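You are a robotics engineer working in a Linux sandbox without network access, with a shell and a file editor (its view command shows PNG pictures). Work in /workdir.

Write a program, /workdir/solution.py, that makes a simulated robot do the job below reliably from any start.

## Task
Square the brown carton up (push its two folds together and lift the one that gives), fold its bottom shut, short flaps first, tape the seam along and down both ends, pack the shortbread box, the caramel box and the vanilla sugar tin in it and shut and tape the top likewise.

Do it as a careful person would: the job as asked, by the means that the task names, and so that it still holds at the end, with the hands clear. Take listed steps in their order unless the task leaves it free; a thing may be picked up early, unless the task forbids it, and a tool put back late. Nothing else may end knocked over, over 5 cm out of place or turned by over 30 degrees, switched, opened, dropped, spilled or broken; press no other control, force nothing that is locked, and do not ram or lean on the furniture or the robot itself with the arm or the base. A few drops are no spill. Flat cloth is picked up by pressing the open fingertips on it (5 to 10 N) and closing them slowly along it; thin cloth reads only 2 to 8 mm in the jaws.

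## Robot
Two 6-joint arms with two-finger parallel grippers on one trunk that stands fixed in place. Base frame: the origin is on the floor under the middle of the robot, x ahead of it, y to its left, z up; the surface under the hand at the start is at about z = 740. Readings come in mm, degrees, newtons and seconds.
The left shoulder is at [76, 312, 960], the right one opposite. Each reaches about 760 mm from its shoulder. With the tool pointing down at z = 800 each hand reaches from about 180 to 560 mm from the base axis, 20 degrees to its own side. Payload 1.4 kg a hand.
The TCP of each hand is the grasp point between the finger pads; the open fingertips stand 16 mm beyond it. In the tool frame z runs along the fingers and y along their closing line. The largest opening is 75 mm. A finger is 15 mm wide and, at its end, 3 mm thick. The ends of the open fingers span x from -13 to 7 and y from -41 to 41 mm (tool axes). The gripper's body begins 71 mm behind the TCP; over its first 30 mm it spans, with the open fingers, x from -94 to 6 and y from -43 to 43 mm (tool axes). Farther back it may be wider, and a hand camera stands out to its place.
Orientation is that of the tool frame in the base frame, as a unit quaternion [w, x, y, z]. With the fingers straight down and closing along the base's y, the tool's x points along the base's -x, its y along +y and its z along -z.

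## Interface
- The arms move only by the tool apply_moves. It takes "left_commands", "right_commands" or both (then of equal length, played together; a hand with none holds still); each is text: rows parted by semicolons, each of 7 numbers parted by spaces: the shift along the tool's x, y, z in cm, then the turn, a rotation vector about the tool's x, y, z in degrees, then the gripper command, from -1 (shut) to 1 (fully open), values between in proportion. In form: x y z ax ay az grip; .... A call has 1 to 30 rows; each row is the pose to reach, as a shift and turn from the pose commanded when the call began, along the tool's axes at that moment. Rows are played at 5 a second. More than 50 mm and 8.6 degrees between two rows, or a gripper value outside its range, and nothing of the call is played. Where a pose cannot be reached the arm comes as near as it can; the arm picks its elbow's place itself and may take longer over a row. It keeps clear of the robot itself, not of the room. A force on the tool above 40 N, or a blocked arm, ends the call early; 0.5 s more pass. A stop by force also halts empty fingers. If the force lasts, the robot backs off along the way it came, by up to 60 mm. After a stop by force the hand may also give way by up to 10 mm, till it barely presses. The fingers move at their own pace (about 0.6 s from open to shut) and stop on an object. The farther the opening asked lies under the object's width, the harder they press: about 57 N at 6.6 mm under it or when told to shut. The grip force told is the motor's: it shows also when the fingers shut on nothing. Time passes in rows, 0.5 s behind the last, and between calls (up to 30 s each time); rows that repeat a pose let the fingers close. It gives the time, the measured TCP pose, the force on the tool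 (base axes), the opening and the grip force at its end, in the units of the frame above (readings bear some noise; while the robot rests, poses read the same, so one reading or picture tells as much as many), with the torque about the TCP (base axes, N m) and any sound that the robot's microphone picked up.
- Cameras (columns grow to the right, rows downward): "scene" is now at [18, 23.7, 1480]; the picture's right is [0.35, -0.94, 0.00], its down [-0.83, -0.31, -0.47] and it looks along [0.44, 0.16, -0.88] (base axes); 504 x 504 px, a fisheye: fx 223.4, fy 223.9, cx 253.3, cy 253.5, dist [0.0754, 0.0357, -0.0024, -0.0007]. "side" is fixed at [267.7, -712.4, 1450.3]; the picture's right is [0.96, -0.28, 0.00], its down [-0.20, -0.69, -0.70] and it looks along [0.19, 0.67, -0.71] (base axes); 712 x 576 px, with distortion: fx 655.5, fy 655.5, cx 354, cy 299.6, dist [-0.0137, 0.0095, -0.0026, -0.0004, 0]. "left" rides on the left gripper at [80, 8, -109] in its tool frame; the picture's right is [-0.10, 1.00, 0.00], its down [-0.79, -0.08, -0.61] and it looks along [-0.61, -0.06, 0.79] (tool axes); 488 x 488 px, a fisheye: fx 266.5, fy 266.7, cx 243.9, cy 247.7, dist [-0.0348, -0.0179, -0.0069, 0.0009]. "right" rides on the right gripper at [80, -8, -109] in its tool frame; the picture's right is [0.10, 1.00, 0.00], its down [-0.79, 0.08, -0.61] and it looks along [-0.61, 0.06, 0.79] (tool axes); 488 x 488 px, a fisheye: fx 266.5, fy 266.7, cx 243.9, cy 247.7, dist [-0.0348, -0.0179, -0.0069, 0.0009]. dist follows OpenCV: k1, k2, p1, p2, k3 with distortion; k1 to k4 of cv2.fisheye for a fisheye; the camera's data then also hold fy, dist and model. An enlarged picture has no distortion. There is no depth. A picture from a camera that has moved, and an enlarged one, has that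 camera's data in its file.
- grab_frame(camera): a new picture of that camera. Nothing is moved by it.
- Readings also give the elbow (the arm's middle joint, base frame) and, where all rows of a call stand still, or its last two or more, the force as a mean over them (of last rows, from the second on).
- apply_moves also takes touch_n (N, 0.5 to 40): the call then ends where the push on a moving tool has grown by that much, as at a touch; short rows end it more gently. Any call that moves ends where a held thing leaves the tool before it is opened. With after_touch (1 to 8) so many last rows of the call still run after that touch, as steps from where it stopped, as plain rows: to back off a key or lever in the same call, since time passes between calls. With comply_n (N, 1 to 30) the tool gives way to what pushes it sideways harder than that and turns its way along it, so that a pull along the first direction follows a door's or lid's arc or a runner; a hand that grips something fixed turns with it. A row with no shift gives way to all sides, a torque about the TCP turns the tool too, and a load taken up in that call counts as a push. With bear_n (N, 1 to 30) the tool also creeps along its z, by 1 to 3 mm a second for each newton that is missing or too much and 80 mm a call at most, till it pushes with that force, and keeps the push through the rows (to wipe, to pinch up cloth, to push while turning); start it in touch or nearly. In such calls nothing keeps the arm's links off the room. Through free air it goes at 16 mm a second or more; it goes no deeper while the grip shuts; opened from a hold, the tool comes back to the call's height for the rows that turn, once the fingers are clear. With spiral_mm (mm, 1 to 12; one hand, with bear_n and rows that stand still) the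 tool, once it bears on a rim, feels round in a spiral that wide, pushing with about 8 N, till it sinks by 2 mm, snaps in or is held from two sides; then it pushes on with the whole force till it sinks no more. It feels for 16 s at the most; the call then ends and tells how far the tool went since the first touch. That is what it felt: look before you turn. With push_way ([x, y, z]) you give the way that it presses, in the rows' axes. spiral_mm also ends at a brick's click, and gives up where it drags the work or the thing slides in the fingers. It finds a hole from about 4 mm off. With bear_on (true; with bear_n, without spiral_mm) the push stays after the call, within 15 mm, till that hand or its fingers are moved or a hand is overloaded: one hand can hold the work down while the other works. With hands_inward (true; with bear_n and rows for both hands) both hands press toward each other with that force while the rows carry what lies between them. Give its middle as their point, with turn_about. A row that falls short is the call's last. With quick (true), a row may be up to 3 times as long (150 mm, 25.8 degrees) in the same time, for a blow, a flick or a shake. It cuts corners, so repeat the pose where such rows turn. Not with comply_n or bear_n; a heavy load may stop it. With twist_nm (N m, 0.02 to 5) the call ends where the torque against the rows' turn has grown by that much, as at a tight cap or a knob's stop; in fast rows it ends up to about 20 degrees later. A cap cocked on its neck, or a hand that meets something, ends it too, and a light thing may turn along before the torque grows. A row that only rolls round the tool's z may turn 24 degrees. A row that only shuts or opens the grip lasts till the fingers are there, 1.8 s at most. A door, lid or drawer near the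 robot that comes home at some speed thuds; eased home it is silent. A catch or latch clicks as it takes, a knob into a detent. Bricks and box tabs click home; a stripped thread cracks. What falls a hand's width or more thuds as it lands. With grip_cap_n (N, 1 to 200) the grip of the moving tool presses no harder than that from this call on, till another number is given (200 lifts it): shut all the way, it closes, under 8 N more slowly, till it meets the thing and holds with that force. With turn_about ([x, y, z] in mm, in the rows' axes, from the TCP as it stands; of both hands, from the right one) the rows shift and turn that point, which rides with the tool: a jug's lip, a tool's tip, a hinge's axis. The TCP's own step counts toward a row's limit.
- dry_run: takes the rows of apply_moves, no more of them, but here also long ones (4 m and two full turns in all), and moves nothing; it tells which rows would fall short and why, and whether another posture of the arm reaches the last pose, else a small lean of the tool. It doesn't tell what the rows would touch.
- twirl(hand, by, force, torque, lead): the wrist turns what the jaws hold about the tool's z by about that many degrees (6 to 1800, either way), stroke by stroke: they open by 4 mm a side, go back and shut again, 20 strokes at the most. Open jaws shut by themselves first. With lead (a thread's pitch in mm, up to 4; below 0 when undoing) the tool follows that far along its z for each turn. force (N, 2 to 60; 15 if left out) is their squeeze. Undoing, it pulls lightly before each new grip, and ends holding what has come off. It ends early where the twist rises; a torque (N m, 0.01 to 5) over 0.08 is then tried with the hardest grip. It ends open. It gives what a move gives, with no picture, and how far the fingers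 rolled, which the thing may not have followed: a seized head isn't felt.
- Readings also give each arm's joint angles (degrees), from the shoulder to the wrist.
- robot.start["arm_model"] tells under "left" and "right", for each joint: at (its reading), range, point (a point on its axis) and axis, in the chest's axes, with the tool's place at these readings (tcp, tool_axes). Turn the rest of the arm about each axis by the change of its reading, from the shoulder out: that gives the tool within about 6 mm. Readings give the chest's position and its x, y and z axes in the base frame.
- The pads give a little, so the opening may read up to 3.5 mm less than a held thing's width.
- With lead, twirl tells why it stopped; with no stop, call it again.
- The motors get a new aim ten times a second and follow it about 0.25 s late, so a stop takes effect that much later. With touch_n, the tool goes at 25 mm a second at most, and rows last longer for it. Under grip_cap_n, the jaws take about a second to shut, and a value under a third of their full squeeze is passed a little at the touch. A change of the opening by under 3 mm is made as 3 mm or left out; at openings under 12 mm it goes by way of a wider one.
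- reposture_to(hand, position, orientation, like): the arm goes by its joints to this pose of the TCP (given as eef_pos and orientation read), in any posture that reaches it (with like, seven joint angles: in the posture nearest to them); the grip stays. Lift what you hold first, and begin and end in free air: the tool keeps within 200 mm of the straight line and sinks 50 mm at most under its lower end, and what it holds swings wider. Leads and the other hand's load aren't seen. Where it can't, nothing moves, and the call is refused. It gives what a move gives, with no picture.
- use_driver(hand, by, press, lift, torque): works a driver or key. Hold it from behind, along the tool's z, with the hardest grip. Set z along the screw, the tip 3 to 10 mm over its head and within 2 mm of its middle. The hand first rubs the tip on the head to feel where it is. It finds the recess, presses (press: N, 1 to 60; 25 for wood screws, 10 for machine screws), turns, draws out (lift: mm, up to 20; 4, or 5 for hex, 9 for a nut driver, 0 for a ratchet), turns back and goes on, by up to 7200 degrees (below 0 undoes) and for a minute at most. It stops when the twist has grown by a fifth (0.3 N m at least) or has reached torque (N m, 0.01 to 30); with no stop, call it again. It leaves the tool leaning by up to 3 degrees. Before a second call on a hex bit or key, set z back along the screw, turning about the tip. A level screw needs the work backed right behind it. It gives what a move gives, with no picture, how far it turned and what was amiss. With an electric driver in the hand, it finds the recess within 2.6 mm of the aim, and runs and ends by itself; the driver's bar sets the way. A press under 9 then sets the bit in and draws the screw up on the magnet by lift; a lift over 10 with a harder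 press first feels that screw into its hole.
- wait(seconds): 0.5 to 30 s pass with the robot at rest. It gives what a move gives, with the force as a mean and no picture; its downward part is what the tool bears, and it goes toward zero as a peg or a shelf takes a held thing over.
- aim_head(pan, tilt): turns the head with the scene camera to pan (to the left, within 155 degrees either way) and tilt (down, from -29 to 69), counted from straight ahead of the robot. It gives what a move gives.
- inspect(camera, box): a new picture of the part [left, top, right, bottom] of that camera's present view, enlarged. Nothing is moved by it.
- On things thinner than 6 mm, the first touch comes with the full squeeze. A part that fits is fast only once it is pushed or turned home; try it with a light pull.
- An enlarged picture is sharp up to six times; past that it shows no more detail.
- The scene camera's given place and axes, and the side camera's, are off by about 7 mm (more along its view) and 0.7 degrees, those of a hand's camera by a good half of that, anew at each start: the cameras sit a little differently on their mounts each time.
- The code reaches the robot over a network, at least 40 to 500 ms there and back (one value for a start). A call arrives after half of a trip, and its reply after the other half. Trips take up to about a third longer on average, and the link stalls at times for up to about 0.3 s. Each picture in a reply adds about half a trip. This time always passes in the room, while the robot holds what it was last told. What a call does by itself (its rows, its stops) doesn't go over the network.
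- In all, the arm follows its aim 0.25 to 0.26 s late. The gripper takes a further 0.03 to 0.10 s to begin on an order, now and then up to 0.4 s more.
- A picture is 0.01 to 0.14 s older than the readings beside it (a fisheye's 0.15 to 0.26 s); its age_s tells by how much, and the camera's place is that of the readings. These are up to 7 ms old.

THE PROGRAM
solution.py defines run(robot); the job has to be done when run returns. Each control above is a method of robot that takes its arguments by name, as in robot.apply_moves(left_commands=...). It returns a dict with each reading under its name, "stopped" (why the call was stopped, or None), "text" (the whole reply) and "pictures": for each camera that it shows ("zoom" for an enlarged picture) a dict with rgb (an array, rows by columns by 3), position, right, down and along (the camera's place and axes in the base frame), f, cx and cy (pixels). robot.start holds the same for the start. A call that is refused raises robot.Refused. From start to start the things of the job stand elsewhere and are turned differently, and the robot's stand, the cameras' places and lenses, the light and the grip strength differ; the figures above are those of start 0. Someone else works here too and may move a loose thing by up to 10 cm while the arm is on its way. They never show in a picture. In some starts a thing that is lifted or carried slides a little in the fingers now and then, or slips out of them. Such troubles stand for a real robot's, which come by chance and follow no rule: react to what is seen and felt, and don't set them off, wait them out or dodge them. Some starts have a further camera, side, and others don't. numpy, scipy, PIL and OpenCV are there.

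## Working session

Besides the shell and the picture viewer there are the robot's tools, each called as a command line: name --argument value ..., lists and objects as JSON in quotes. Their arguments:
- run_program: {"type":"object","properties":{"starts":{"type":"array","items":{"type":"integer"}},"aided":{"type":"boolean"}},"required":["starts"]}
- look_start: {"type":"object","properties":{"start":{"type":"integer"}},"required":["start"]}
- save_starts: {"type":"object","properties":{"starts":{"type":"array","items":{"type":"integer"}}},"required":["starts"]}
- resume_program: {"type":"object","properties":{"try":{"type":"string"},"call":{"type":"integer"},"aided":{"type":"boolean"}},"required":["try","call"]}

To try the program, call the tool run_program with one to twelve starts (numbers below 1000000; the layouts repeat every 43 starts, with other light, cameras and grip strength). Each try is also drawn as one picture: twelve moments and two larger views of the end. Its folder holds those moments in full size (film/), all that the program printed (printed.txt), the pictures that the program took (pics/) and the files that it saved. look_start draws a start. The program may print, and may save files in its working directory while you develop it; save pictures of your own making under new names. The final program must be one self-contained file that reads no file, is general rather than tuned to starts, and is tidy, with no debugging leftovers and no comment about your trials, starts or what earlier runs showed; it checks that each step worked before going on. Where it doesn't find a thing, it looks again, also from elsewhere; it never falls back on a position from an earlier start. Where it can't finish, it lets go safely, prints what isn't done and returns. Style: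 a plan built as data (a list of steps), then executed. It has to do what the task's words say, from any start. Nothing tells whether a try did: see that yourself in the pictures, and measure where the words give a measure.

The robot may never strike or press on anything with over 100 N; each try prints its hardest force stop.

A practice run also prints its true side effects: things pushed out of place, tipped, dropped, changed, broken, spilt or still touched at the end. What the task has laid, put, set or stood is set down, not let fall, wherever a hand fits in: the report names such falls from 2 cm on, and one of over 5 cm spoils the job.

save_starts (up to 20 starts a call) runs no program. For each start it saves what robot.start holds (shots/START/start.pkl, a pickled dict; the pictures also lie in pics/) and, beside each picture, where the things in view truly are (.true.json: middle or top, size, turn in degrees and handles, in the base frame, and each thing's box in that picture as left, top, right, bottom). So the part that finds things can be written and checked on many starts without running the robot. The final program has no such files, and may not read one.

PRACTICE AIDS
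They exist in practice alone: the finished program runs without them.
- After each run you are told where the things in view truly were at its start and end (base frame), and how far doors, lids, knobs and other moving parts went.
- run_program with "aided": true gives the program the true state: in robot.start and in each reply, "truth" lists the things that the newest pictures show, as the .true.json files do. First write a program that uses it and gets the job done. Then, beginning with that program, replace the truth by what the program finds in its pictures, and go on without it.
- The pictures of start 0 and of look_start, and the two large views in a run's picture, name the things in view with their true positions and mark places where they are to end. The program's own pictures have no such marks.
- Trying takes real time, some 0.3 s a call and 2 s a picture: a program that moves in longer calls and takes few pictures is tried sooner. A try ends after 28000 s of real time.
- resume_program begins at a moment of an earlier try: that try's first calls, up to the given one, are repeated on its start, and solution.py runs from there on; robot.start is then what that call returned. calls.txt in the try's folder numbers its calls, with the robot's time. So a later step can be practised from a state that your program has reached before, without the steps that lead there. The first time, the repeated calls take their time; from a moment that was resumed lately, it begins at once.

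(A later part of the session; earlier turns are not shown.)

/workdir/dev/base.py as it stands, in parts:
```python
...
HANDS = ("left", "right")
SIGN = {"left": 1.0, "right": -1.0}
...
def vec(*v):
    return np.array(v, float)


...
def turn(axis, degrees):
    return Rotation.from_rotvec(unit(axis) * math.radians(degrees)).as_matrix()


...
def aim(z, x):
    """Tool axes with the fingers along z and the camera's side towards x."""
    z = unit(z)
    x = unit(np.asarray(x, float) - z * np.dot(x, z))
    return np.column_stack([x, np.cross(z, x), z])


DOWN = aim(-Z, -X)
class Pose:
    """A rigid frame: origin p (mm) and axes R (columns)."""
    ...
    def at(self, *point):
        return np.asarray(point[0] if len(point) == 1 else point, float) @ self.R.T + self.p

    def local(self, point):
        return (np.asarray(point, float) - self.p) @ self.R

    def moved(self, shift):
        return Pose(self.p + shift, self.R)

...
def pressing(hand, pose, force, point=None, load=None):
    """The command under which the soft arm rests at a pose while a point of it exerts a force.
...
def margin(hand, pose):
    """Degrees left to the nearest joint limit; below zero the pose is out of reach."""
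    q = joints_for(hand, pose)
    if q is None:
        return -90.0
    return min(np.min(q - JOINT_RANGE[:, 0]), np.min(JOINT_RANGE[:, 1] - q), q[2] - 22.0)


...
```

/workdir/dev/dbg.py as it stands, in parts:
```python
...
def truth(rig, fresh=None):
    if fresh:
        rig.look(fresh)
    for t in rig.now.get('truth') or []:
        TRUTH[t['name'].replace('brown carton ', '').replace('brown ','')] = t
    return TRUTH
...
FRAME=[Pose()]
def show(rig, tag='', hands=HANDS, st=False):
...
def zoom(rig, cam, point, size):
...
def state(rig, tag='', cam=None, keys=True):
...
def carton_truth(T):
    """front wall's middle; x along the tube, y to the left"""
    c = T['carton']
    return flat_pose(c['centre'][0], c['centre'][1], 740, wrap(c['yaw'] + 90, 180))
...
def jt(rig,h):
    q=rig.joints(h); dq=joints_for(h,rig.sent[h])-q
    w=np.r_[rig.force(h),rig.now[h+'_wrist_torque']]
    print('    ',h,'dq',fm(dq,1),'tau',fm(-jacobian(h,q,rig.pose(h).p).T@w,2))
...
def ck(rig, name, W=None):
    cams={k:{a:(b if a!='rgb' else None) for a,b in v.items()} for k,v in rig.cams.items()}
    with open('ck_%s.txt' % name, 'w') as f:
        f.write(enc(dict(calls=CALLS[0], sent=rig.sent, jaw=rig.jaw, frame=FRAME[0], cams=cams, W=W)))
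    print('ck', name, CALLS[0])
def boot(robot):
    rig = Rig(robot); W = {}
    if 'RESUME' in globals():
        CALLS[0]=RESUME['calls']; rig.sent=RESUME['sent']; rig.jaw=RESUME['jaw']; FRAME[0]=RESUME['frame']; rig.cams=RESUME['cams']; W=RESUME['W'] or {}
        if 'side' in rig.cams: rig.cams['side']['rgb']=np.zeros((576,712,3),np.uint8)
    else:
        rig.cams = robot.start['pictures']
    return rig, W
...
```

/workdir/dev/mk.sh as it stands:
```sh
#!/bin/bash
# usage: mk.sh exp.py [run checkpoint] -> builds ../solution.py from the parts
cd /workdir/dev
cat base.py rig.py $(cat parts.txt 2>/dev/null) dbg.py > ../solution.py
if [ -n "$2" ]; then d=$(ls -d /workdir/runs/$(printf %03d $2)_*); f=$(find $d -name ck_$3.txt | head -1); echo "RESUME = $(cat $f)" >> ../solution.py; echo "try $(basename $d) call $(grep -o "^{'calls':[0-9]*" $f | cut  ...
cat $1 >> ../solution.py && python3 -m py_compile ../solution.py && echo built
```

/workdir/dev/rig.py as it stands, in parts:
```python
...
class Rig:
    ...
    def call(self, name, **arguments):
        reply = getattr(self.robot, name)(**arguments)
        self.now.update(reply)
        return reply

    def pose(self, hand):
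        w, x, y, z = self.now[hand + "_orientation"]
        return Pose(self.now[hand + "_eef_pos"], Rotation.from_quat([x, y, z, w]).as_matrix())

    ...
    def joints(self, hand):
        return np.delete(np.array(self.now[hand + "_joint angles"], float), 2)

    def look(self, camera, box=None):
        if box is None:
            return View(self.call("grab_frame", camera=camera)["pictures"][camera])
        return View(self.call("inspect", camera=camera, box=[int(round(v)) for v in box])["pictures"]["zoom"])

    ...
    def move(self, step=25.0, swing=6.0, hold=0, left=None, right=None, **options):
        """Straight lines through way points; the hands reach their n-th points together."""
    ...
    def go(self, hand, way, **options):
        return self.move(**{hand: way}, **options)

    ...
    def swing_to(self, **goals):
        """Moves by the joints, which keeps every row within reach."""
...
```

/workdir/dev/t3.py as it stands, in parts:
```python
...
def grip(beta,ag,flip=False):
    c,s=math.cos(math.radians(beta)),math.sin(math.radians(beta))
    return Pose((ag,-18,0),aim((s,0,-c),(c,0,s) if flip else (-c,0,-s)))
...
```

View /tmp/a.png

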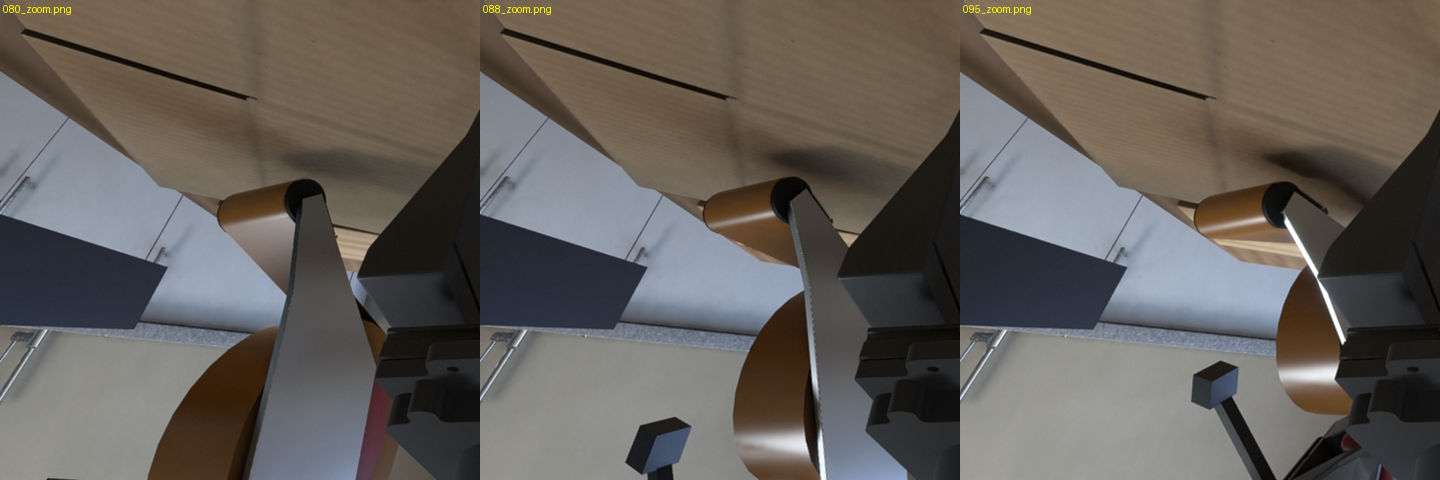

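```bash
cd /workdir/dev; cat > t4.py <<'E'
from base import *
import itertools
def paddle(hand,centre,yaw,half,w,cone,kind):
    s=SIGN[hand]; R=turn(Z,yaw); u=-s*R[:,1]
    wv=R@vec(math.cos(math.radians(w)),0,-math.sin(math.radians(w)))
    z=math.cos(math.radians(cone))*u+math.sin(math.radians(cone))*wv
    t=np.cross(R[:,1],wv)
    x={'in':u,'out':-u,'t':t,'-t':-t}[kind]
    Rr=aim(z,x)
    return Pose(vec(*centre)-u*half-16*z,Rr)
if __name__=='__main__':
  for c,yaw in (((400,-80),0),((400,-80),30),((400,-170),0),((400,-170),30),((470,-170),0)):
    print(c,yaw,'w: 0..135')
    for kind,cone in (('in',35),('out',35),('t',45),('t',60)):
        print('  %3s %d'%(kind,cone),' | '.join(' '.join('%4.0f'%margin(h,paddle(h,(*c,850),yaw,110,w,cone,kind)) for w in (0,20,40,60,90,110,135)) for h in HANDS))
E
python3 t4.py
```

```text
(400, -80) 0 w: 0..135
   in 35  -23    1   13    7    2    2    6 |  -25   21   24   29   34   20   -5
  out 35  -33   -4   24   35   39   31   12 |  -49   -1   18   23   24   15  -16
    t 45  -22   14   33   47   46   35   -3 |  -35   14   28   41   39   14  -19
    t 60  -22   21   35   52   48   19  -90 |  -46    8   23   43   38   11  -31
(400, -80) 30 w: 0..135
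   in 35  -43  -21  -12  -27  -46  -58  -48 |  -48   10   21   10  -18  -90  -90
  out 35  -28    2   21   24   31   37   33 |  -24  -56  -47  -33  -15  -90  -90
    t 45  -20   19   23   28   37   44   31 |   -1   14   25   28  -19  -90  -90
    t 60  -11   29   37   42   51   52   36 |  -10   28   38   48    3  -90  -90
(400, -170) 0 w: 0..135
   in 35  -13    7    5   -5  -16  -20  -21 |  -17   10   20   29   20    3  -17
  out 35  -17    7   34   47   46   35   22 |  -40  -14  -17  -11   -0   -2  -30
    t 45   -9   21   45   58   51   41   -5 |  -27   21   29   36   22   -0  -34
    t 60   -7   31   50   66   47   16  -90 |  -41   11   28   48   29    3  -90
(400, -170) 30 w: 0..135
   in 35  -21    0  -17  -34  -55  -55  -35 |  -62  -19   -8  -12  -90  -90  -90
  out 35   -8   19   41   43   46   49   43 |  -30  -19  -50  -52  -27  -90  -90
    t 45   -3   33   42   45   40   32   18 |  -62   13   22    9  -90  -90  -90
    t 60    6   25   43   47   41   39   37 |   -6   18   33   35   -3  -90  -90
(470, -170) 0 w: 0..135
   in 35   -0   17    8   -1  -10  -14  -12 |   -3   13   20   28   11  -11  -90
  out 35   -7   16   43   57   43   33  -90 |  -22    4   -4   -3    4  -17  -90
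    t 45    1   29   58   63   42  -90  -90 |  -11   25   31   37   12  -90  -90
    t 60    2   36   64   69   20  -90  -90 |  -20   26   43   53   18  -90  -90
```

```bash
cd /workdir/dev; cat > e.py <<'E'
def run(robot):
    rig,W=boot(robot)
    T = truth(rig)
    C = carton_truth(T); FRAME[0]=C
    def tip(y, z, lean, x=0):
        R = C.R @ turn(X, lean) @ DOWN
        return Pose(C.at(x, y, z) - 16 * R[:, 2], R)
    rig.call('aim_head', pan=-10, tilt=58); rig.look('scene')
    rig.grip(0,'left','right',rows=1)
    L,Rr=-35,0
    rig.swing_to(left=tip(128,130,L), right=tip(-276,130,Rr))
    rig.move(left=tip(128,25,L), right=tip(-276,25,Rr))
    zs={}
    for h,y,l in (('left',128,L),('right',-276,Rr)):
        rig.go(h,tip(y,-15,l),step=4,touch_n=4)
        zs[h]=C.local(rig.pose(h).at(0,0,16))[2]
    zl,zr=zs['left']-1,zs['right']-1; print(zl,zr)
    e=C.R[:,1]
    for f,a,l in ((0,0,0),(5,0,0),(15,4,0),(26,8,0),(20,15,0),(8,28,0),(4,45,0),(3,60,-3),(3,75,-6),(2,85,-9),(2,95,-10)):
        r=152
        y=-113-r*math.cos(math.radians(a))+3*(a==0); z=zr+(r-22*a/90)*math.sin(math.radians(a))
        rig.move(left=pressing('left',tip(107+a/15,zl,L),-f*e), right=pressing('right',tip(y,z,l),f*e),step=8,swing=2.5,hold=0)
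        if a in(8,15,45,95): show(rig,'%d/%d'%(f,a),['right'],st=True)
    rig.go('right',[tip(-170,zr+135,0),tip(-200,zr+135,0),tip(-240,zr+160,10)],step=10); state(rig,'free')
    W.update(zl=zl,zr=zr); ck(rig,'sq',W)
    rig.grip(50,'right',rows=1)
    def cr(a,sh=0,dy=0,dz=0,f=0,v=0):
        y=-111-150*math.cos(math.radians(a))-sh; z=zr+150*math.sin(math.radians(a))+5
        return pressing('right',tip(y+23+dy,z-10+dz,25),f*e-v*Z)
    rig.go('right',[cr(39,0,-40,50),cr(39,0,-25,0),cr(39)],step=10); show(rig,'in',['right'],st=True)
    for a,sh,f,v in ((55,25,2,1),(70,60,2,2),(85,100,1.5,3),(95,125,1,4)):
        rig.move(right=cr(a,sh,f=f,v=v),left=pressing('left',tip(113-sh,zl+2,L),-(f+v*0.6)*e),step=8); show(rig,'%d'%a,st=True)
    rig.go('left',[tip(30,40,L),tip(200,200,L)]); state(rig,'left off')
    for a,f,v in ((110,1,5),(125,0.5,4),(140,0,3),(150,0,3)):
        rig.go('right',cr(a,125,f=f,v=v),step=8); show(rig,'%d'%a,['right'],st=True)
    rig.go('right',[cr(a,125,dz=5) for a in (140,125,110,100)]+[cr(95,125,dz=25),cr(90,125,dy=-10,dz=70)],step=8); state(rig,'free')
    ck(rig,'square',W)
    zoom(rig,'scene',C.at(0,-100,50),480)
E
./mk.sh e.py
```

```text
built
```

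run_program --starts '[14]' --aided true

```text
start 14: the program ran to its end; ended at 64 s after 33 calls; force stops 0; side effects: none; picture: runs/021_start14/film.png
truly, at the start (base frame, mm): brown carton middle [395.0, -8.0, 742.0], turned -102.0 degrees; shortbread box middle [574.0, 362.0, 769.0], turned 119.0 degrees; brown carton inside top [352.0, 1.0, 818.0], turned -102.0 degrees; caramel box middle [483.0, 309.0, 766.0], turned 123.0 degrees; vanilla sugar tin middle [387.0, 264.0, 768.0], turned 127.0 degrees; brown carton back bottom flap middle [277.0, -137.0, 751.0], turned to 0.0 degrees (shut 90.0, open 0.0); brown carton front bottom flap middle [308.0, 10.0, 742.0], turned to 0.0 degrees (shut 90.0, open 0.0); brown carton left bottom flap middle [320.0, 44.0, 748.0], turned to 0.0 degrees (shut 90.0, open 0.0); brown carton back wall middle [364.0, -155.0, 751.0], turned to 178.0 degrees (shut 90.0, open 0.0); brown carton left wall middle [403.0, 26.0, 748.0], turned to 2.0 degrees (shut 90.0, open 0.0); brown carton back top flap middle [451.0, -173.0, 751.0], turned to 0.0 degrees (shut 90.0, open 0.0); sweets board middle [483.0, 309.0, 744.0], turned 123.0 degrees; brown carton front top flap middle [482.0, -27.0, 742.0], turned to 0.0 degrees (shut 90.0, open 0.0); brown carton left top flap middle [486.0, 8.0, 748.0], turned to 0.0 degrees (shut 90.0, open 0.0); red tape gun middle [395.0, -393.0, 778.0], turned 1.0 degrees; tape board middle [407.0, -396.0, 744.0], turned -94.0 degrees
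truly, at the end (base frame, mm): brown carton middle [398.0, 7.0, 742.0], turned -104.0 degrees; shortbread box middle [574.0, 362.0, 769.0], turned 119.0 degrees; brown carton inside top [355.0, 18.0, 818.0], turned -104.0 degrees; caramel box middle [483.0, 309.0, 766.0], turned 123.0 degrees; vanilla sugar tin middle [387.0, 264.0, 768.0], turned 127.0 degrees; brown carton back wall middle [363.0, -133.0, 784.0], turned to 165.1 degrees (shut 90.0, open 0.0); brown carton right wall middle [353.0, -171.0, 761.0], turned to 14.9 degrees (shut 90.0, open 0.0); brown carton back top flap middle [449.0, -155.0, 784.0], turned to 0.0 degrees (shut 90.0, open 0.0); brown carton right top flap middle [436.0, -191.0, 762.0], turned to 0.7 degrees (shut 90.0, open 0.0); brown carton back bottom flap middle [277.0, -112.0, 784.0], turned to 0.0 degrees (shut 90.0, open 0.0); brown carton right bottom flap middle [271.0, -150.0, 761.0], turned to 0.1 degrees (shut 90.0, open 0.0); sweets board middle [483.0, 309.0, 744.0], turned 123.0 degrees; brown carton left wall middle [408.0, 44.0, 765.0], turned to 14.9 degrees (shut 90.0, open 0.0); red tape gun middle [395.0, -393.0, 778.0], turned 1.0 degrees; brown carton left bottom flap middle [325.0, 65.0, 765.0], turned to 0.1 degrees (shut 90.0, open 0.0); brown carton left top flap middle [490.0, 23.0, 765.0], turned to 0.1 degrees (shut 90.0, open 0.0)
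truly, parts that move: brown carton back bottom flap turns from 90 (shut) to 0 (open) degrees: 0 at the start, 0 to 0 on the way, 0 at the end; brown carton front bottom flap turns from 90 (shut) to 0 (open) degrees: 0 at the start, 0 to 0 on the way, 0 at the end; brown carton left bottom flap turns from 90 (shut) to 0 (open) degrees: 0 at the start, 0 to 0.1 on the way, 0.1 at the end; brown carton back wall turns from 90 (shut) to 0 (open) degrees: 178 at the start, 92.9 to 178 on the way, 165.1 at the end; brown carton left wall turns from 90 (shut) to 0 (open) degrees: 2 at the start, 2 to 87.1 on the way, 14.9 at the end; brown carton back top flap turns from 90 (shut) to 0 (open) degrees: 0 at the start, 0 to 0 on the way, 0 at the end; brown carton front top flap turns from 90 (shut) to 0 (open) degrees: 0 at the start, 0 to 0.7 on the way, 0.6 at the end; brown carton left top flap turns from 90 (shut) to 0 (open) degrees: 0 at the start, 0 to 0.1 on the way, 0.1 at the end
-5.446554536411894 -1.6987211266874738
26/8    R(6 -251 20) d(-15 -104 -33) F(1 -23 1) dr(-26 2 -2) <> c(1 -3 2) y-100 t0 lw=9 
20/15   R(8 -249 39) d(-10 -81 -20) F(1 -17 2) dr(-19 2 -1) <> c(1 -4 2) y-100 t0 lw=16 
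4/45    R(-1 -222 97) d(-6 -21 -4) F(-1 -4 -0) dr(-5 1 -0) <> c(-2 -1 3) y-101 t1 lw=39 
2/95    R(-6 -112 146) d(-8 -24 20) F(-1 -3 6) dr(-4 1 1) <> c(-0 2 2) y-101 t0 lw=87 
 <free> c(-1 2 2) y-101 t0 lw=32 
ck sq 19
in      R(-3 -208 89) d(-3 -3 1) F(1 -1 0) o50.0 <> c(-2 3 2) y-101 t0 lw=32 
55      L(-1 88 -3) d(-0 11 -4) F(1 2 0) dr(2 -0 0) R(-4 -201 114) d(-4 -7 -3) F(-2 -0 0) o50.2 <> c(1 -18 2) y-102 t0 lw=47 
70      L(3 61 -3) d(4 21 -5) F(-1 7 1) dr(4 -1 1) R(-2 -202 133) d(-2 -7 -0) F(0 -4 4) o50.2 <> c(4 -44 2) y-103 t0 lw=59 
85      L(8 44 -3) d(8 44 -5) F(-2 14 6) dr(6 -0 3) R(-2 -205 139) d(-2 -5 1) F(-0 -4 4) o50.2 <> c(6 -59 2) y-104 t0 lw=64 
95      L(11 32 -2) d(11 57 -5) F(0 16 6) dr(9 0 4) R(-1 -206 143) d(-0 -4 8) F(-1 -4 7) o50.5 <> c(9 -71 2) y-104 t0 lw=69 
 <left off> c(0 -1 2) y-104 t0 lw=27 
110     R(-5 -169 124) d(-3 -2 1) F(-1 -2 -0) o50.0 <> c(0 -1 2) y-104 t0 lw=27 
125     R(-6 -135 107) d(-3 -3 1) F(-2 -3 1) o50.0 <> c(0 -1 2) y-104 t0 lw=27 
140     R(-7 -109 82) d(-4 -4 1) F(-0 -1 -0) o50.0 <> c(-0 5 2) y-104 t0 lw=23 
150     R(-7 -94 61) d(-4 -4 2) F(-2 -1 1) o50.0 <> c(-0 15 2) y-104 t0 lw=14 
 <free> c(-0 15 2) y-104 t0 lw=15 
ck square 31
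```

```bash
cd /workdir/dev; cat > e.py <<'E'
def run(robot):
    rig,W=boot(robot); C=FRAME[0]; zl,zr=W['zl'],W['zr']; e=C.R[:,1]; L=-35
    def tip(y, z, lean, x=0):
        R = C.R @ turn(X, lean) @ DOWN
        return Pose(C.at(x, y, z) - 16 * R[:, 2], R)
    rig.look('scene')
    rig.grip(75,'right',rows=1)
    def cr(a,sh=0,g=0,dy=0,f=0,v=0):
        l=min(45,90-a/2); s,c=math.sin(math.radians(l)),math.cos(math.radians(l))
        zo=150*math.sin(math.radians(a))+5+g-75*s
        yo=-112-sh-zo/math.tan(math.radians(a))
        return pressing('right',tip(yo+37.5*c+dy,zr+zo+37.5*s,l),f*e-v*Z)
    rig.go('right',[cr(35,0,70,-25),cr(35,0,20,-25),cr(35,0,20)],step=12); show(rig,'in',['right'],st=True)
    for a,sh,g,f,v in ((55,25,15,2,0),(75,55,15,2,0),(92,80,10,2,0),(95,80,0,1.5,5)):
        rig.move(right=cr(a,sh,g,f=f,v=v),left=pressing('left',tip(111-sh,zl+2,L),-(f+1)*e),step=8); show(rig,'%d'%a,st=True)
    rig.go('left',[tip(70,40,L),tip(200,220,L)]); state(rig,'left off')
    for a,f,v in ((110,1,5),(125,0.5,4),(140,0,3),(150,0,3)):
        rig.go('right',cr(a,80,f=f,v=v),step=8); show(rig,'%d'%a,['right'],st=True)
    rig.go('right',[cr(a,80,g=8) for a in (140,125,110,100)]+[cr(92,80,g=25,dy=-15),cr(90,80,dy=-30,g=90)],step=8); state(rig,'free')
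    ck(rig,'square',W)
    zoom(rig,'scene',C.at(0,-100,50),480)
E
./mk.sh e.py 21 sq
```

```text
try 021_start14 call 19
built
```

resume_program --try "021_start14" --call 19 --aided true

```text
start 14: the program ran to its end; ended at 66 s after 16 calls; force stops 0; side effects: parcel board a was pushed out of place; picture: runs/022_start14/film.png
truly, at the start (base frame, mm): brown carton middle [395.0, -8.0, 742.0], turned -102.0 degrees; shortbread box middle [574.0, 362.0, 769.0], turned 119.0 degrees; brown carton inside top [352.0, 1.0, 818.0], turned -102.0 degrees; caramel box middle [483.0, 309.0, 766.0], turned 123.0 degrees; vanilla sugar tin middle [387.0, 264.0, 768.0], turned 127.0 degrees; brown carton back bottom flap middle [277.0, -137.0, 751.0], turned to 0.0 degrees (shut 90.0, open 0.0); brown carton front bottom flap middle [308.0, 10.0, 742.0], turned to 0.0 degrees (shut 90.0, open 0.0); brown carton left bottom flap middle [320.0, 44.0, 748.0], turned to 0.0 degrees (shut 90.0, open 0.0); brown carton back wall middle [364.0, -155.0, 751.0], turned to 178.0 degrees (shut 90.0, open 0.0); brown carton left wall middle [403.0, 26.0, 748.0], turned to 2.0 degrees (shut 90.0, open 0.0); brown carton back top flap middle [451.0, -173.0, 751.0], turned to 0.0 degrees (shut 90.0, open 0.0); sweets board middle [483.0, 309.0, 744.0], turned 123.0 degrees; brown carton front top flap middle [482.0, -27.0, 742.0], turned to 0.0 degrees (shut 90.0, open 0.0); brown carton left top flap middle [486.0, 8.0, 748.0], turned to 0.0 degrees (shut 90.0, open 0.0); red tape gun middle [395.0, -393.0, 778.0], turned 1.0 degrees; tape board middle [407.0, -396.0, 744.0], turned -94.0 degrees
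truly, at the end (base frame, mm): brown carton middle [409.0, 126.0, 742.0], turned -97.0 degrees; shortbread box middle [601.0, 410.0, 769.0], turned 109.0 degrees; brown carton inside top [365.0, 132.0, 818.0], turned -97.0 degrees; caramel box middle [502.0, 373.0, 766.0], turned 113.0 degrees; vanilla sugar tin middle [400.0, 345.0, 768.0], turned 118.0 degrees; brown carton left wall middle [414.0, 166.0, 771.0], turned to 19.8 degrees (shut 90.0, open 0.0); brown carton left top flap middle [498.0, 155.0, 771.0], turned to -0.7 degrees (shut 90.0, open 0.0); brown carton left bottom flap middle [330.0, 176.0, 771.0], turned to 0.2 degrees (shut 90.0, open 0.0); brown carton right wall middle [385.0, -54.0, 767.0], turned to 19.8 degrees (shut 90.0, open 0.0); brown carton front top flap middle [497.0, 114.0, 742.0], turned to 1.1 degrees (shut 90.0, open 0.0); brown carton back wall middle [391.0, -14.0, 796.0], turned to 160.2 degrees (shut 90.0, open 0.0); brown carton right bottom flap middle [301.0, -43.0, 767.0], turned to -0.0 degrees (shut 90.0, open 0.0); red tape gun middle [395.0, -393.0, 778.0], turned 1.0 degrees; brown carton back bottom flap middle [302.0, -3.0, 796.0], turned to 0.1 degrees (shut 90.0, open 0.0); brown carton right top flap middle [470.0, -65.0, 767.0], turned to -0.1 degrees (shut 90.0, open 0.0); brown carton front bottom flap middle [321.0, 137.0, 742.0], turned to 0.2 degrees (shut 90.0, open 0.0)
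truly, parts that move: brown carton back bottom flap turns from 90 (shut) to 0 (open) degrees: 0 at the start, 0 to 0.1 on the way, 0.1 at the end; brown carton front bottom flap turns from 90 (shut) to 0 (open) degrees: 0 at the start, 0 to 0.2 on the way, 0.2 at the end; brown carton left bottom flap turns from 90 (shut) to 0 (open) degrees: 0 at the start, 0 to 0.3 on the way, 0.2 at the end; brown carton back wall turns from 90 (shut) to 0 (open) degrees: 178 at the start, 92.9 to 178 on the way, 160.2 at the end; brown carton left wall turns from 90 (shut) to 0 (open) degrees: 2 at the start, 2 to 87.1 on the way, 19.8 at the end; brown carton back top flap turns from 90 (shut) to 0 (open) degrees: 0 at the start, 0 to 0.2 on the way, 0.2 at the end; brown carton front top flap turns from 90 (shut) to 0 (open) degrees: 0 at the start, 0 to 1.1 on the way, 1.1 at the end; brown carton left top flap turns from 90 (shut) to 0 (open) degrees: 0 at the start, -0.7 to 0 on the way, -0.7 at the end
in      R(-1 -172 84) d(-1 -3 1) F(-0 0 -1) <> c(-2 3 2) y-101 t0 lw=34 
55      L(-2 80 -3) d(-0 7 -5) F(-0 1 -1) R(-5 -173 112) d(-5 -4 -6) F(1 -1 -0) <> c(-4 -26 3) y-102 t1 lw=50 
75      L(1 62 -3) d(2 18 -5) F(-1 5 3) dr(3 0 1) R(-4 -171 134) d(-3 -5 -6) F(0 -2 -0) <> c(-1 -44 8) y-102 t3 lw=60 
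92      L(2 60 -3) d(2 40 -5) F(-1 12 6) dr(5 1 3) R(-2 -168 137) d(-1 -12 -4) F(-1 -7 3) <> c(0 -45 9) y-102 t4 lw=61 
95      L(2 60 -3) d(2 39 -4) F(-1 12 5) dr(6 1 2) R(0 -166 135) d(3 -6 20) F(-2 -14 10) dr(3 -0 -0) <> c(1 -45 9) y-101 t3 lw=62 
 <left off> c(-4 31 4) y-100 t1 ft=1 lw=36 
110     R(-6 -135 109) d(-2 -4 -0) F(-1 -1 -0) <> c(-5 52 2) y-101 t0 ft=1 lw=38 
125     R(-6 -105 103) d(-2 -5 5) F(-3 -5 3) <> c(-6 65 2) y-100 t0 ft=1 lw=42 
140     R(-6 -76 82) d(-3 -3 4) F(-2 -3 0) <> c(-12 118 12) y-98 t5 ft=1 lw=20 
150     R(-6 -67 63) d(-4 -10 2) F(-2 -3 1) <> c(-15 136 20) y-98 t10 ft=1 lw=2 
 <free> c(-14 134 2) y-97 t0 ft=1 lw=20 
ck square 33
```

```bash
cd /workdir/dev; python3 - <<'E'
s=open('e.py').read()
s=s.replace("""    rig.go('right',[cr(35,0,70,-25),cr(35,0,20,-25),cr(35,0,20)],step=12); show(rig,'in',['right'],st=True)
""","""    rig.move(right=[cr(35,0,70,-25),cr(35,0,20,-25),cr(35,0,20)],left=[tip(125,zl+5,L),tip(125,zl+14,L),tip(100,zl+14,L)],step=12); show(rig,'in',st=True)
""").replace("tip(111-sh,zl+2,L),-(f+1)*e","tip(111-sh-12/math.tan(math.radians(a)),zl+14,L),-(f+1)*e")
s=s.replace("    rig.go('left',[tip(70,40,L)","    if truth(rig)['left wall']['now']<80: return\n    rig.go('left',[tip(70,40,L)")
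open('e.py','w').write(s)
E
./mk.sh e.py 21 sq
```

```text
try 021_start14 call 19
built
```

resume_program --try "021_start14" --call 19 --aided true

```text
start 14: the program ran to its end; ended at 48 s after 7 calls; force stops 0; side effects: parcel right is still touched; parcel back is still touched; parcel left is still touched; picture: runs/023_start14/film.png
truly, at the start (base frame, mm): brown carton middle [395.0, -8.0, 742.0], turned -102.0 degrees; shortbread box middle [574.0, 362.0, 769.0], turned 119.0 degrees; brown carton inside top [352.0, 1.0, 818.0], turned -102.0 degrees; caramel box middle [483.0, 309.0, 766.0], turned 123.0 degrees; vanilla sugar tin middle [387.0, 264.0, 768.0], turned 127.0 degrees; brown carton back bottom flap middle [277.0, -137.0, 751.0], turned to 0.0 degrees (shut 90.0, open 0.0); brown carton front bottom flap middle [308.0, 10.0, 742.0], turned to 0.0 degrees (shut 90.0, open 0.0); brown carton left bottom flap middle [320.0, 44.0, 748.0], turned to 0.0 degrees (shut 90.0, open 0.0); brown carton back wall middle [364.0, -155.0, 751.0], turned to 178.0 degrees (shut 90.0, open 0.0); brown carton left wall middle [403.0, 26.0, 748.0], turned to 2.0 degrees (shut 90.0, open 0.0); brown carton back top flap middle [451.0, -173.0, 751.0], turned to 0.0 degrees (shut 90.0, open 0.0); sweets board middle [483.0, 309.0, 744.0], turned 123.0 degrees; brown carton front top flap middle [482.0, -27.0, 742.0], turned to 0.0 degrees (shut 90.0, open 0.0); brown carton left top flap middle [486.0, 8.0, 748.0], turned to 0.0 degrees (shut 90.0, open 0.0); red tape gun middle [395.0, -393.0, 778.0], turned 1.0 degrees; tape board middle [407.0, -396.0, 744.0], turned -94.0 degrees
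truly, at the end (base frame, mm): brown carton middle [385.0, -55.0, 746.0], turned -101.0 degrees; shortbread box middle [574.0, 362.0, 769.0], turned 119.0 degrees; caramel box middle [483.0, 309.0, 766.0], turned 123.0 degrees; vanilla sugar tin middle [387.0, 264.0, 768.0], turned 127.0 degrees; brown carton left wall middle [400.0, 25.0, 813.0], turned to 63.5 degrees (shut 90.0, open 0.0); brown carton right wall middle [357.0, -194.0, 821.0], turned to 63.5 degrees (shut 90.0, open 0.0); brown carton back wall middle [373.0, -115.0, 887.0], turned to 116.5 degrees (shut 90.0, open 0.0); brown carton left top flap middle [484.0, 8.0, 813.0], turned to 0.0 degrees (shut 90.0, open 0.0); brown carton right bottom flap middle [274.0, -178.0, 821.0], turned to -0.0 degrees (shut 90.0, open 0.0); brown carton right top flap middle [441.0, -211.0, 821.0], turned to -0.0 degrees (shut 90.0, open 0.0); brown carton left bottom flap middle [317.0, 41.0, 813.0], turned to 0.0 degrees (shut 90.0, open 0.0); brown carton back bottom flap middle [286.0, -97.0, 887.0], turned to 0.0 degrees (shut 90.0, open 0.0); brown carton back top flap middle [460.0, -132.0, 887.0], turned to 0.0 degrees (shut 90.0, open 0.0); brown carton front top flap middle [472.0, -72.0, 746.0], turned to 0.1 degrees (shut 90.0, open 0.0); brown carton front bottom flap middle [297.0, -38.0, 747.0], turned to 0.0 degrees (shut 90.0, open 0.0); red tape gun middle [395.0, -393.0, 778.0], turned 1.0 degrees
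truly, parts that move: brown carton back bottom flap turns from 90 (shut) to 0 (open) degrees: 0 at the start, 0 to 0 on the way, 0 at the end; brown carton front bottom flap turns from 90 (shut) to 0 (open) degrees: 0 at the start, 0 to 0 on the way, 0 at the end; brown carton left bottom flap turns from 90 (shut) to 0 (open) degrees: 0 at the start, 0 to 0 on the way, 0 at the end; brown carton back wall turns from 90 (shut) to 0 (open) degrees: 178 at the start, 116.5 to 178 on the way, 116.5 at the end; brown carton left wall turns from 90 (shut) to 0 (open) degrees: 2 at the start, 2 to 63.5 on the way, 63.5 at the end; brown carton back top flap turns from 90 (shut) to 0 (open) degrees: 0 at the start, 0 to 0 on the way, 0 at the end; brown carton front top flap turns from 90 (shut) to 0 (open) degrees: 0 at the start, 0 to 0.1 on the way, 0.1 at the end; brown carton left top flap turns from 90 (shut) to 0 (open) degrees: 0 at the start, 0 to 0 on the way, 0 at the end
in      L(0 104 8) d(0 4 -1) F(1 1 1) R(0 -172 84) d(0 -3 1) F(-1 -0 1) <> c(-0 7 2) y-101 t0 lw=33 
55      L(-0 74 11) d(1 8 -3) F(2 3 -0) R(-5 -173 111) d(-4 -4 -7) F(1 -2 -1) <> c(-3 -24 2) y-102 t0 lw=49 
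75      L(-0 54 13) d(1 13 -1) F(2 4 2) dr(1 1 1) R(-4 -174 133) d(-4 -8 -7) F(-1 -3 -0) dr(-2 1 -1) <> c(-2 -47 6) y-102 t2 lw=62 
92      L(0 51 13) d(1 32 -1) F(1 11 6) dr(4 1 2) R(-1 -171 136) d(-1 -14 -5) F(-1 -8 2) dr(-2 0 -1) <> c(-1 -48 7) y-101 t3 lw=63 
95      L(0 52 13) d(1 29 0) F(-2 10 5) dr(4 1 2) R(-1 -170 133) d(2 -9 19) F(-2 -13 10) dr(3 -0 -1) <> c(-1 -48 6) y-101 t3 lw=64
```

```bash
cd /workdir/dev; python3 - <<'E'
s=open('e.py').read()
s=s.replace("    if truth(rig)['left wall']['now']<80: return\n","    zoom(rig,'side',C.at(0,-70,90),420); zoom(rig,'scene',C.at(0,-70,90),420); rig.look('right'); jt(rig,'left'); jt(rig,'right'); print(rig.joints('right'),rig.joints('left')); print(rig.now['text'][:300]); return\n").replace(",(95,80,0,1.5,5))",")")
open('e2.py','w').write(s)
E
./mk.sh e2.py 21 sq
```

```text
try 021_start14 call 19
built
```

resume_program --try "021_start14" --call 19 --aided true

```text
start 14: the program ran to its end; ended at 47 s after 10 calls; force stops 0; side effects: parcel right is still touched; parcel back is still touched; parcel left is still touched; picture: runs/024_start14/film.png
truly, at the start (base frame, mm): brown carton middle [395.0, -8.0, 742.0], turned -102.0 degrees; shortbread box middle [574.0, 362.0, 769.0], turned 119.0 degrees; brown carton inside top [352.0, 1.0, 818.0], turned -102.0 degrees; caramel box middle [483.0, 309.0, 766.0], turned 123.0 degrees; vanilla sugar tin middle [387.0, 264.0, 768.0], turned 127.0 degrees; brown carton back bottom flap middle [277.0, -137.0, 751.0], turned to 0.0 degrees (shut 90.0, open 0.0); brown carton front bottom flap middle [308.0, 10.0, 742.0], turned to 0.0 degrees (shut 90.0, open 0.0); brown carton left bottom flap middle [320.0, 44.0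, 748.0], turned to 0.0 degrees (shut 90.0, open 0.0); brown carton back wall middle [364.0, -155.0, 751.0], turned to 178.0 degrees (shut 90.0, open 0.0); brown carton left wall middle [403.0, 26.0, 748.0], turned to 2.0 degrees (shut 90.0, open 0.0); brown carton back top flap middle [451.0, -173.0, 751.0], turned to 0.0 degrees (shut 90.0, open 0.0); sweets board middle [483.0, 309.0, 744.0], turned 123.0 degrees; brown carton front top flap middle [482.0, -27.0, 742.0], turned to 0.0 degrees (shut 90.0, open 0.0); brown carton left top flap middle [486.0, 8.0, 748.0], turned to 0.0 degrees (shut 90.0, open 0.0); red tape gun middle [395.0, -393.0, 778.0], turned 1.0 degrees; tape board middle [407.0, -396.0, 744.0], turned -94.0 degrees
truly, at the end (base frame, mm): brown carton middle [384.0, -55.0, 747.0], turned -101.0 degrees; shortbread box middle [574.0, 362.0, 769.0], turned 119.0 degrees; caramel box middle [483.0, 309.0, 766.0], turned 123.0 degrees; vanilla sugar tin middle [387.0, 264.0, 768.0], turned 127.0 degrees; brown carton left wall middle [400.0, 24.0, 813.0], turned to 62.7 degrees (shut 90.0, open 0.0); brown carton right wall middle [356.0, -195.0, 822.0], turned to 62.6 degrees (shut 90.0, open 0.0); brown carton back wall middle [372.0, -116.0, 887.0], turned to 117.4 degrees (shut 90.0, open 0.0); brown carton left top flap middle [483.0, 7.0, 813.0], turned to 0.0 degrees (shut 90.0, open 0.0); brown carton right bottom flap middle [273.0, -178.0, 822.0], turned to -0.0 degrees (shut 90.0, open 0.0); brown carton right top flap middle [439.0, -212.0, 822.0], turned to -0.0 degrees (shut 90.0, open 0.0); brown carton left bottom flap middle [317.0, 40.0, 813.0], turned to 0.0 degrees (shut 90.0, open 0.0); brown carton back bottom flap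 middle [285.0, -98.0, 887.0], turned to 0.0 degrees (shut 90.0, open 0.0); brown carton back top flap middle [459.0, -133.0, 887.0], turned to 0.0 degrees (shut 90.0, open 0.0); brown carton front top flap middle [471.0, -73.0, 747.0], turned to 0.1 degrees (shut 90.0, open 0.0); brown carton front bottom flap middle [297.0, -38.0, 747.0], turned to 0.0 degrees (shut 90.0, open 0.0); red tape gun middle [395.0, -393.0, 778.0], turned 1.0 degrees
truly, parts that move: brown carton back bottom flap turns from 90 (shut) to 0 (open) degrees: 0 at the start, 0 to 0 on the way, 0 at the end; brown carton front bottom flap turns from 90 (shut) to 0 (open) degrees: 0 at the start, 0 to 0 on the way, 0 at the end; brown carton left bottom flap turns from 90 (shut) to 0 (open) degrees: 0 at the start, 0 to 0 on the way, 0 at the end; brown carton back wall turns from 90 (shut) to 0 (open) degrees: 178 at the start, 117.4 to 178 on the way, 117.4 at the end; brown carton left wall turns from 90 (shut) to 0 (open) degrees: 2 at the start, 2 to 62.7 on the way, 62.7 at the end; brown carton back top flap turns from 90 (shut) to 0 (open) degrees: 0 at the start, 0 to 0 on the way, 0 at the end; brown carton front top flap turns from 90 (shut) to 0 (open) degrees: 0 at the start, 0 to 0.1 on the way, 0.1 at the end; brown carton left top flap turns from 90 (shut) to 0 (open) degrees: 0 at the start, 0 to 0 on the way, 0 at the end
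in      L(0 104 8) d(0 4 -0) F(1 1 1) R(0 -172 83) d(0 -3 0) F(-1 -0 1) <> c(-0 7 2) y-101 t0 lw=33 
55      L(-0 74 12) d(1 8 -2) F(2 2 -1) R(-5 -173 111) d(-4 -4 -7) F(-0 -1 -0) <> c(-3 -24 2) y-102 t0 lw=49 
75      L(-0 54 14) d(1 13 -1) F(-0 4 2) R(-4 -174 133) d(-4 -8 -7) F(-1 -3 -0) dr(-2 1 -1) <> c(-2 -47 6) y-102 t2 lw=62 
92      L(1 51 13) d(1 31 -1) F(-0 12 7) dr(3 1 2) R(-1 -171 136) d(-1 -14 -4) F(-1 -8 1) dr(-2 0 -1) <> c(-1 -48 7) y-101 t3 lw=63 
     left dq (3.2 0.7 -0.1 -3.6 -2.9 1.6) tau (4.62 2.27 0.41 -0.68 -0.82 0.34)
     right dq (1.6 0.4 -0.2 -2.2 -2.1 1.9) tau (1.89 0.43 -0.22 -0.24 -0.55 0.45)
[ -1.   14.9 120.6  34.3  48.   15.3] [22.  52.2 86.6 34.6 56.5 14. ]
taken
```

```bash
cd /workdir/dev; Z=1 ./sheet.py last -2: 2 700
```

```text
/workdir/runs/024_start14 2 (1400, 700)
```

View /tmp/a.png

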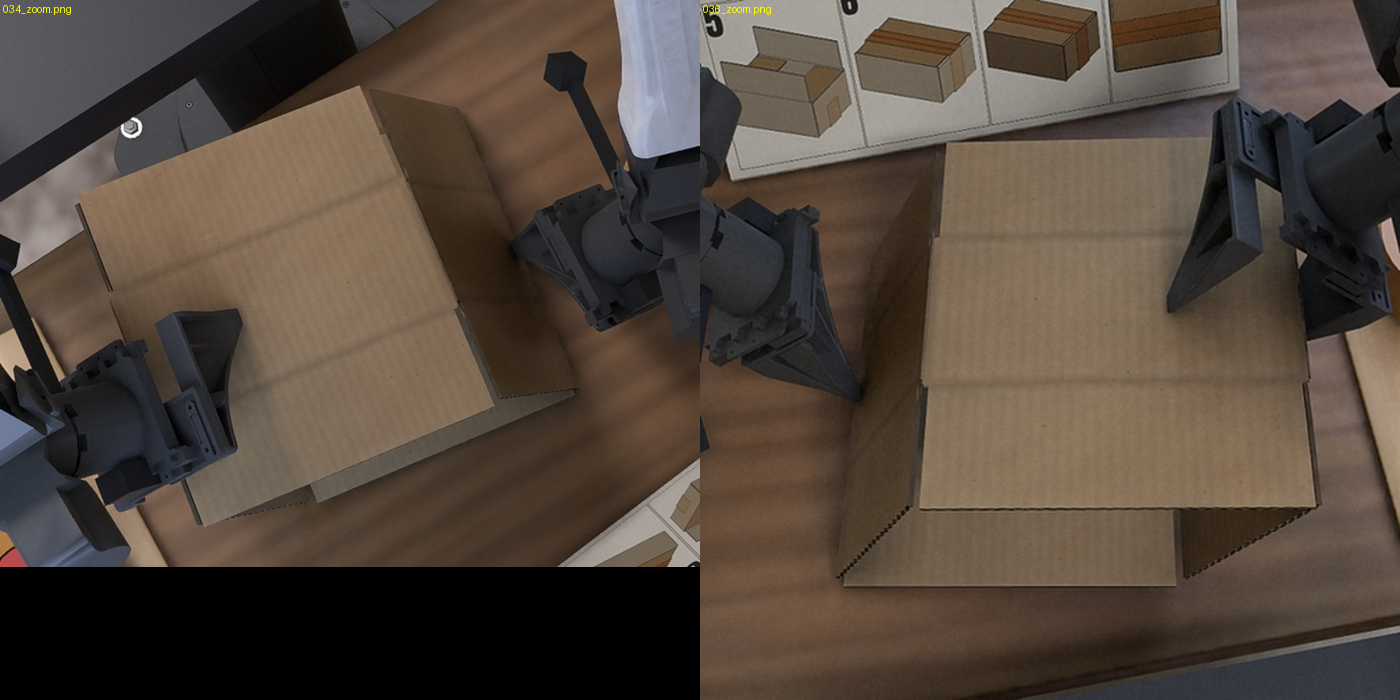

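```bash
cd /workdir/dev; cat > e.py <<'E'
def run(robot):
    rig,W=boot(robot); C=FRAME[0]; zl,zr=W['zl'],W['zr']; e=C.R[:,1]; L=-35
    def tip(y, z, lean, x=0):
        R = C.R @ turn(X, lean) @ DOWN
        return Pose(C.at(x, y, z) - 16 * R[:, 2], R)
    rig.look('scene')
    def cr(a,sh=0,out=0,f=0,n=0):
        l=np.interp(a,[50,95],[0,-42]); s,c=math.sin(math.radians(a)),math.cos(math.radians(a))
        Q=C.at(0,-112-sh-150*c,zr+4+150*s)
        R=C.R@turn(X,l)@DOWN
        P=Pose(Q-R@vec(0,7+out,-14),R)
        force=C.R@(f*vec(0,s,c)+n*vec(0,c,-s))
        return pressing('right',P,force,Q)
    rig.move(right=[cr(33,0,25).moved(60*Z),cr(33,0,25),cr(33,0,5)],left=[tip(116,zl+4,L)],step=12); show(rig,'in',st=True)
    for a,sh,f,n in ((50,10,1.5,0),(70,50,2.5,0),(88,100,3,1),(98,100,3,5)):
        rig.move(right=cr(a,sh,f=f,n=n),left=pressing('left',tip(111-sh,zl+4,L),-(f/math.sin(math.radians(a))+0.5)*e),step=8); show(rig,'%d'%a,st=True)
    if truth(rig)['left wall']['now']<80: return
    rig.go('left',[tip(60,40,L),tip(200,220,L)]); state(rig,'left off')
    for a,f,n in ((110,3,5),(125,3,4),(140,3,2),(150,3,0)):
        rig.go('right',cr(a,100,f=f,n=n),step=8); show(rig,'%d'%a,['right'],st=True)
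    rig.go('right',[cr(a,100,f=f) for a,f in ((135,2),(120,1),(105,0),(90,0))]+[cr(85,100,out=40)],step=8); state(rig,'free')
    ck(rig,'square',W)
E
./mk.sh e.py 21 sq
```

```text
try 021_start14 call 19
built
```

resume_program --try "021_start14" --call 19 --aided true

```text
start 14: the program ran to its end; ended at 66 s after 13 calls; force stops 0; side effects: none; picture: runs/025_start14/film.png
truly, at the start (base frame, mm): brown carton middle [395.0, -8.0, 742.0], turned -102.0 degrees; shortbread box middle [574.0, 362.0, 769.0], turned 119.0 degrees; brown carton inside top [352.0, 1.0, 818.0], turned -102.0 degrees; caramel box middle [483.0, 309.0, 766.0], turned 123.0 degrees; vanilla sugar tin middle [387.0, 264.0, 768.0], turned 127.0 degrees; brown carton back bottom flap middle [277.0, -137.0, 751.0], turned to 0.0 degrees (shut 90.0, open 0.0); brown carton front bottom flap middle [308.0, 10.0, 742.0], turned to 0.0 degrees (shut 90.0, open 0.0); brown carton left bottom flap middle [320.0, 44.0, 748.0], turned to 0.0 degrees (shut 90.0, open 0.0); brown carton back wall middle [364.0, -155.0, 751.0], turned to 178.0 degrees (shut 90.0, open 0.0); brown carton left wall middle [403.0, 26.0, 748.0], turned to 2.0 degrees (shut 90.0, open 0.0); brown carton back top flap middle [451.0, -173.0, 751.0], turned to 0.0 degrees (shut 90.0, open 0.0); sweets board middle [483.0, 309.0, 744.0], turned 123.0 degrees; brown carton front top flap middle [482.0, -27.0, 742.0], turned to 0.0 degrees (shut 90.0, open 0.0); brown carton left top flap middle [486.0, 8.0, 748.0], turned to 0.0 degrees (shut 90.0, open 0.0); red tape gun middle [395.0, -393.0, 778.0], turned 1.0 degrees; tape board middle [407.0, -396.0, 744.0], turned -94.0 degrees
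truly, at the end (base frame, mm): brown carton middle [423.0, -56.0, 742.0], turned -84.0 degrees; shortbread box middle [574.0, 362.0, 769.0], turned 119.0 degrees; brown carton inside top [379.0, -61.0, 818.0], turned -84.0 degrees; caramel box middle [483.0, 309.0, 766.0], turned 123.0 degrees; vanilla sugar tin middle [387.0, 264.0, 768.0], turned 127.0 degrees; brown carton right bottom flap middle [351.0, -176.0, 819.0], turned to -0.0 degrees (shut 90.0, open 0.0); brown carton right wall middle [436.0, -166.0, 819.0], turned to 90.4 degrees (shut 90.0, open 0.0); red tape gun middle [395.0, -393.0, 778.0], turned 1.0 degrees; brown carton left top flap middle [495.0, 65.0, 819.0], turned to 0.0 degrees (shut 90.0, open 0.0); brown carton left wall middle [411.0, 56.0, 819.0], turned to 90.4 degrees (shut 90.0, open 0.0); brown carton back bottom flap middle [335.0, -65.0, 895.0], turned to 0.0 degrees (shut 90.0, open 0.0); tape board middle [407.0, -396.0, 744.0], turned -94.0 degrees; brown carton right top flap middle [520.0, -157.0, 819.0], turned to -0.0 degrees (shut 90.0, open 0.0); brown carton back wall middle [423.0, -55.0, 895.0], turned to 89.6 degrees (shut 90.0, open 0.0); brown carton left bottom flap middle [326.0, 46.0, 819.0], turned to 0.0 degrees (shut 90.0, open 0.0); sweets board middle [483.0, 309.0, 744.0], turned 123.0 degrees
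truly, parts that move: brown carton back bottom flap turns from 90 (shut) to 0 (open) degrees: 0 at the start, 0 to 0 on the way, 0 at the end; brown carton front bottom flap turns from 90 (shut) to 0 (open) degrees: 0 at the start, 0 to 0.4 on the way, 0.4 at the end; brown carton left bottom flap turns from 90 (shut) to 0 (open) degrees: 0 at the start, 0 to 0 on the way, 0 at the end; brown carton back wall turns from 90 (shut) to 0 (open) degrees: 178 at the start, 45 to 178 on the way, 89.6 at the end; brown carton left wall turns from 90 (shut) to 0 (open) degrees: 2 at the start, 2 to 135 on the way, 90.4 at the end; brown carton back top flap turns from 90 (shut) to 0 (open) degrees: 0 at the start, 0 to 0 on the way, 0 at the end; brown carton front top flap turns from 90 (shut) to 0 (open) degrees: 0 at the start, 0 to 1.1 on the way, 1 at the end; brown carton left top flap turns from 90 (shut) to 0 (open) degrees: 0 at the start, 0 to 0 on the way, 0 at the end
in      L(-2 114 -4) d(-2 -2 -3) F(-0 0 0) R(-4 -252 55) d(-4 -2 1) F(-1 -0 -1) <> c(-1 2 2) y-101 t0 lw=32 
50      L(-1 100 -1) d(1 9 -4) F(2 3 -1) R(-5 -229 88) d(-6 -9 -1) F(-1 -4 0) dr(-2 1 0) <> c(-1 -6 2) y-102 t0 lw=41 
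70      L(-3 59 -3) d(-2 11 -7) F(0 2 -1) dr(2 0 0) R(-1 -230 121) d(-3 -11 4) F(-1 -3 1) dr(-2 1 0) <> c(1 -47 2) y-100 t0 lw=63 
88      L(-5 11 -2) d(-4 14 -8) F(-0 2 -2) dr(3 1 0) R(-0 -239 135) d(-4 -13 10) F(-1 -3 2) dr(-3 1 1) <> c(3 -95 2) y-98 t0 lw=80 
98      L(-2 10 -2) d(-2 13 -8) F(1 2 -1) dr(3 1 1) R(9 -204 135) d(2 -7 24) F(-8 -4 15) dr(-0 -0 4) <> c(10 -96 2) y-96 t0 ft=1 lw=95 
 <left off> c(10 -96 2) y-95 t0 ft=1 lw=95 
110     R(15 -166 100) d(8 4 -3) F(-3 -5 1) dr(2 -2 1) <> c(18 -94 2) y-94 t0 ft=1 lw=121 
125     R(32 -118 76) d(14 9 0) F(-4 -6 3) dr(4 -3 1) <> c(32 -79 2) y-90 t0 lw=135 
140     R(66 -64 73) d(37 21 31) F(-4 -9 14) dr(7 -8 3) <> c(59 -32 2) y-83 t0 lw=135 
150     R(88 -30 72) d(52 28 54) F(-3 -9 17) dr(9 -12 4) <> c(73 -4 2) y-80 t0 lw=135 
 <free> c(37 -41 2) y-84 t0 lw=90 
ck square 32
```

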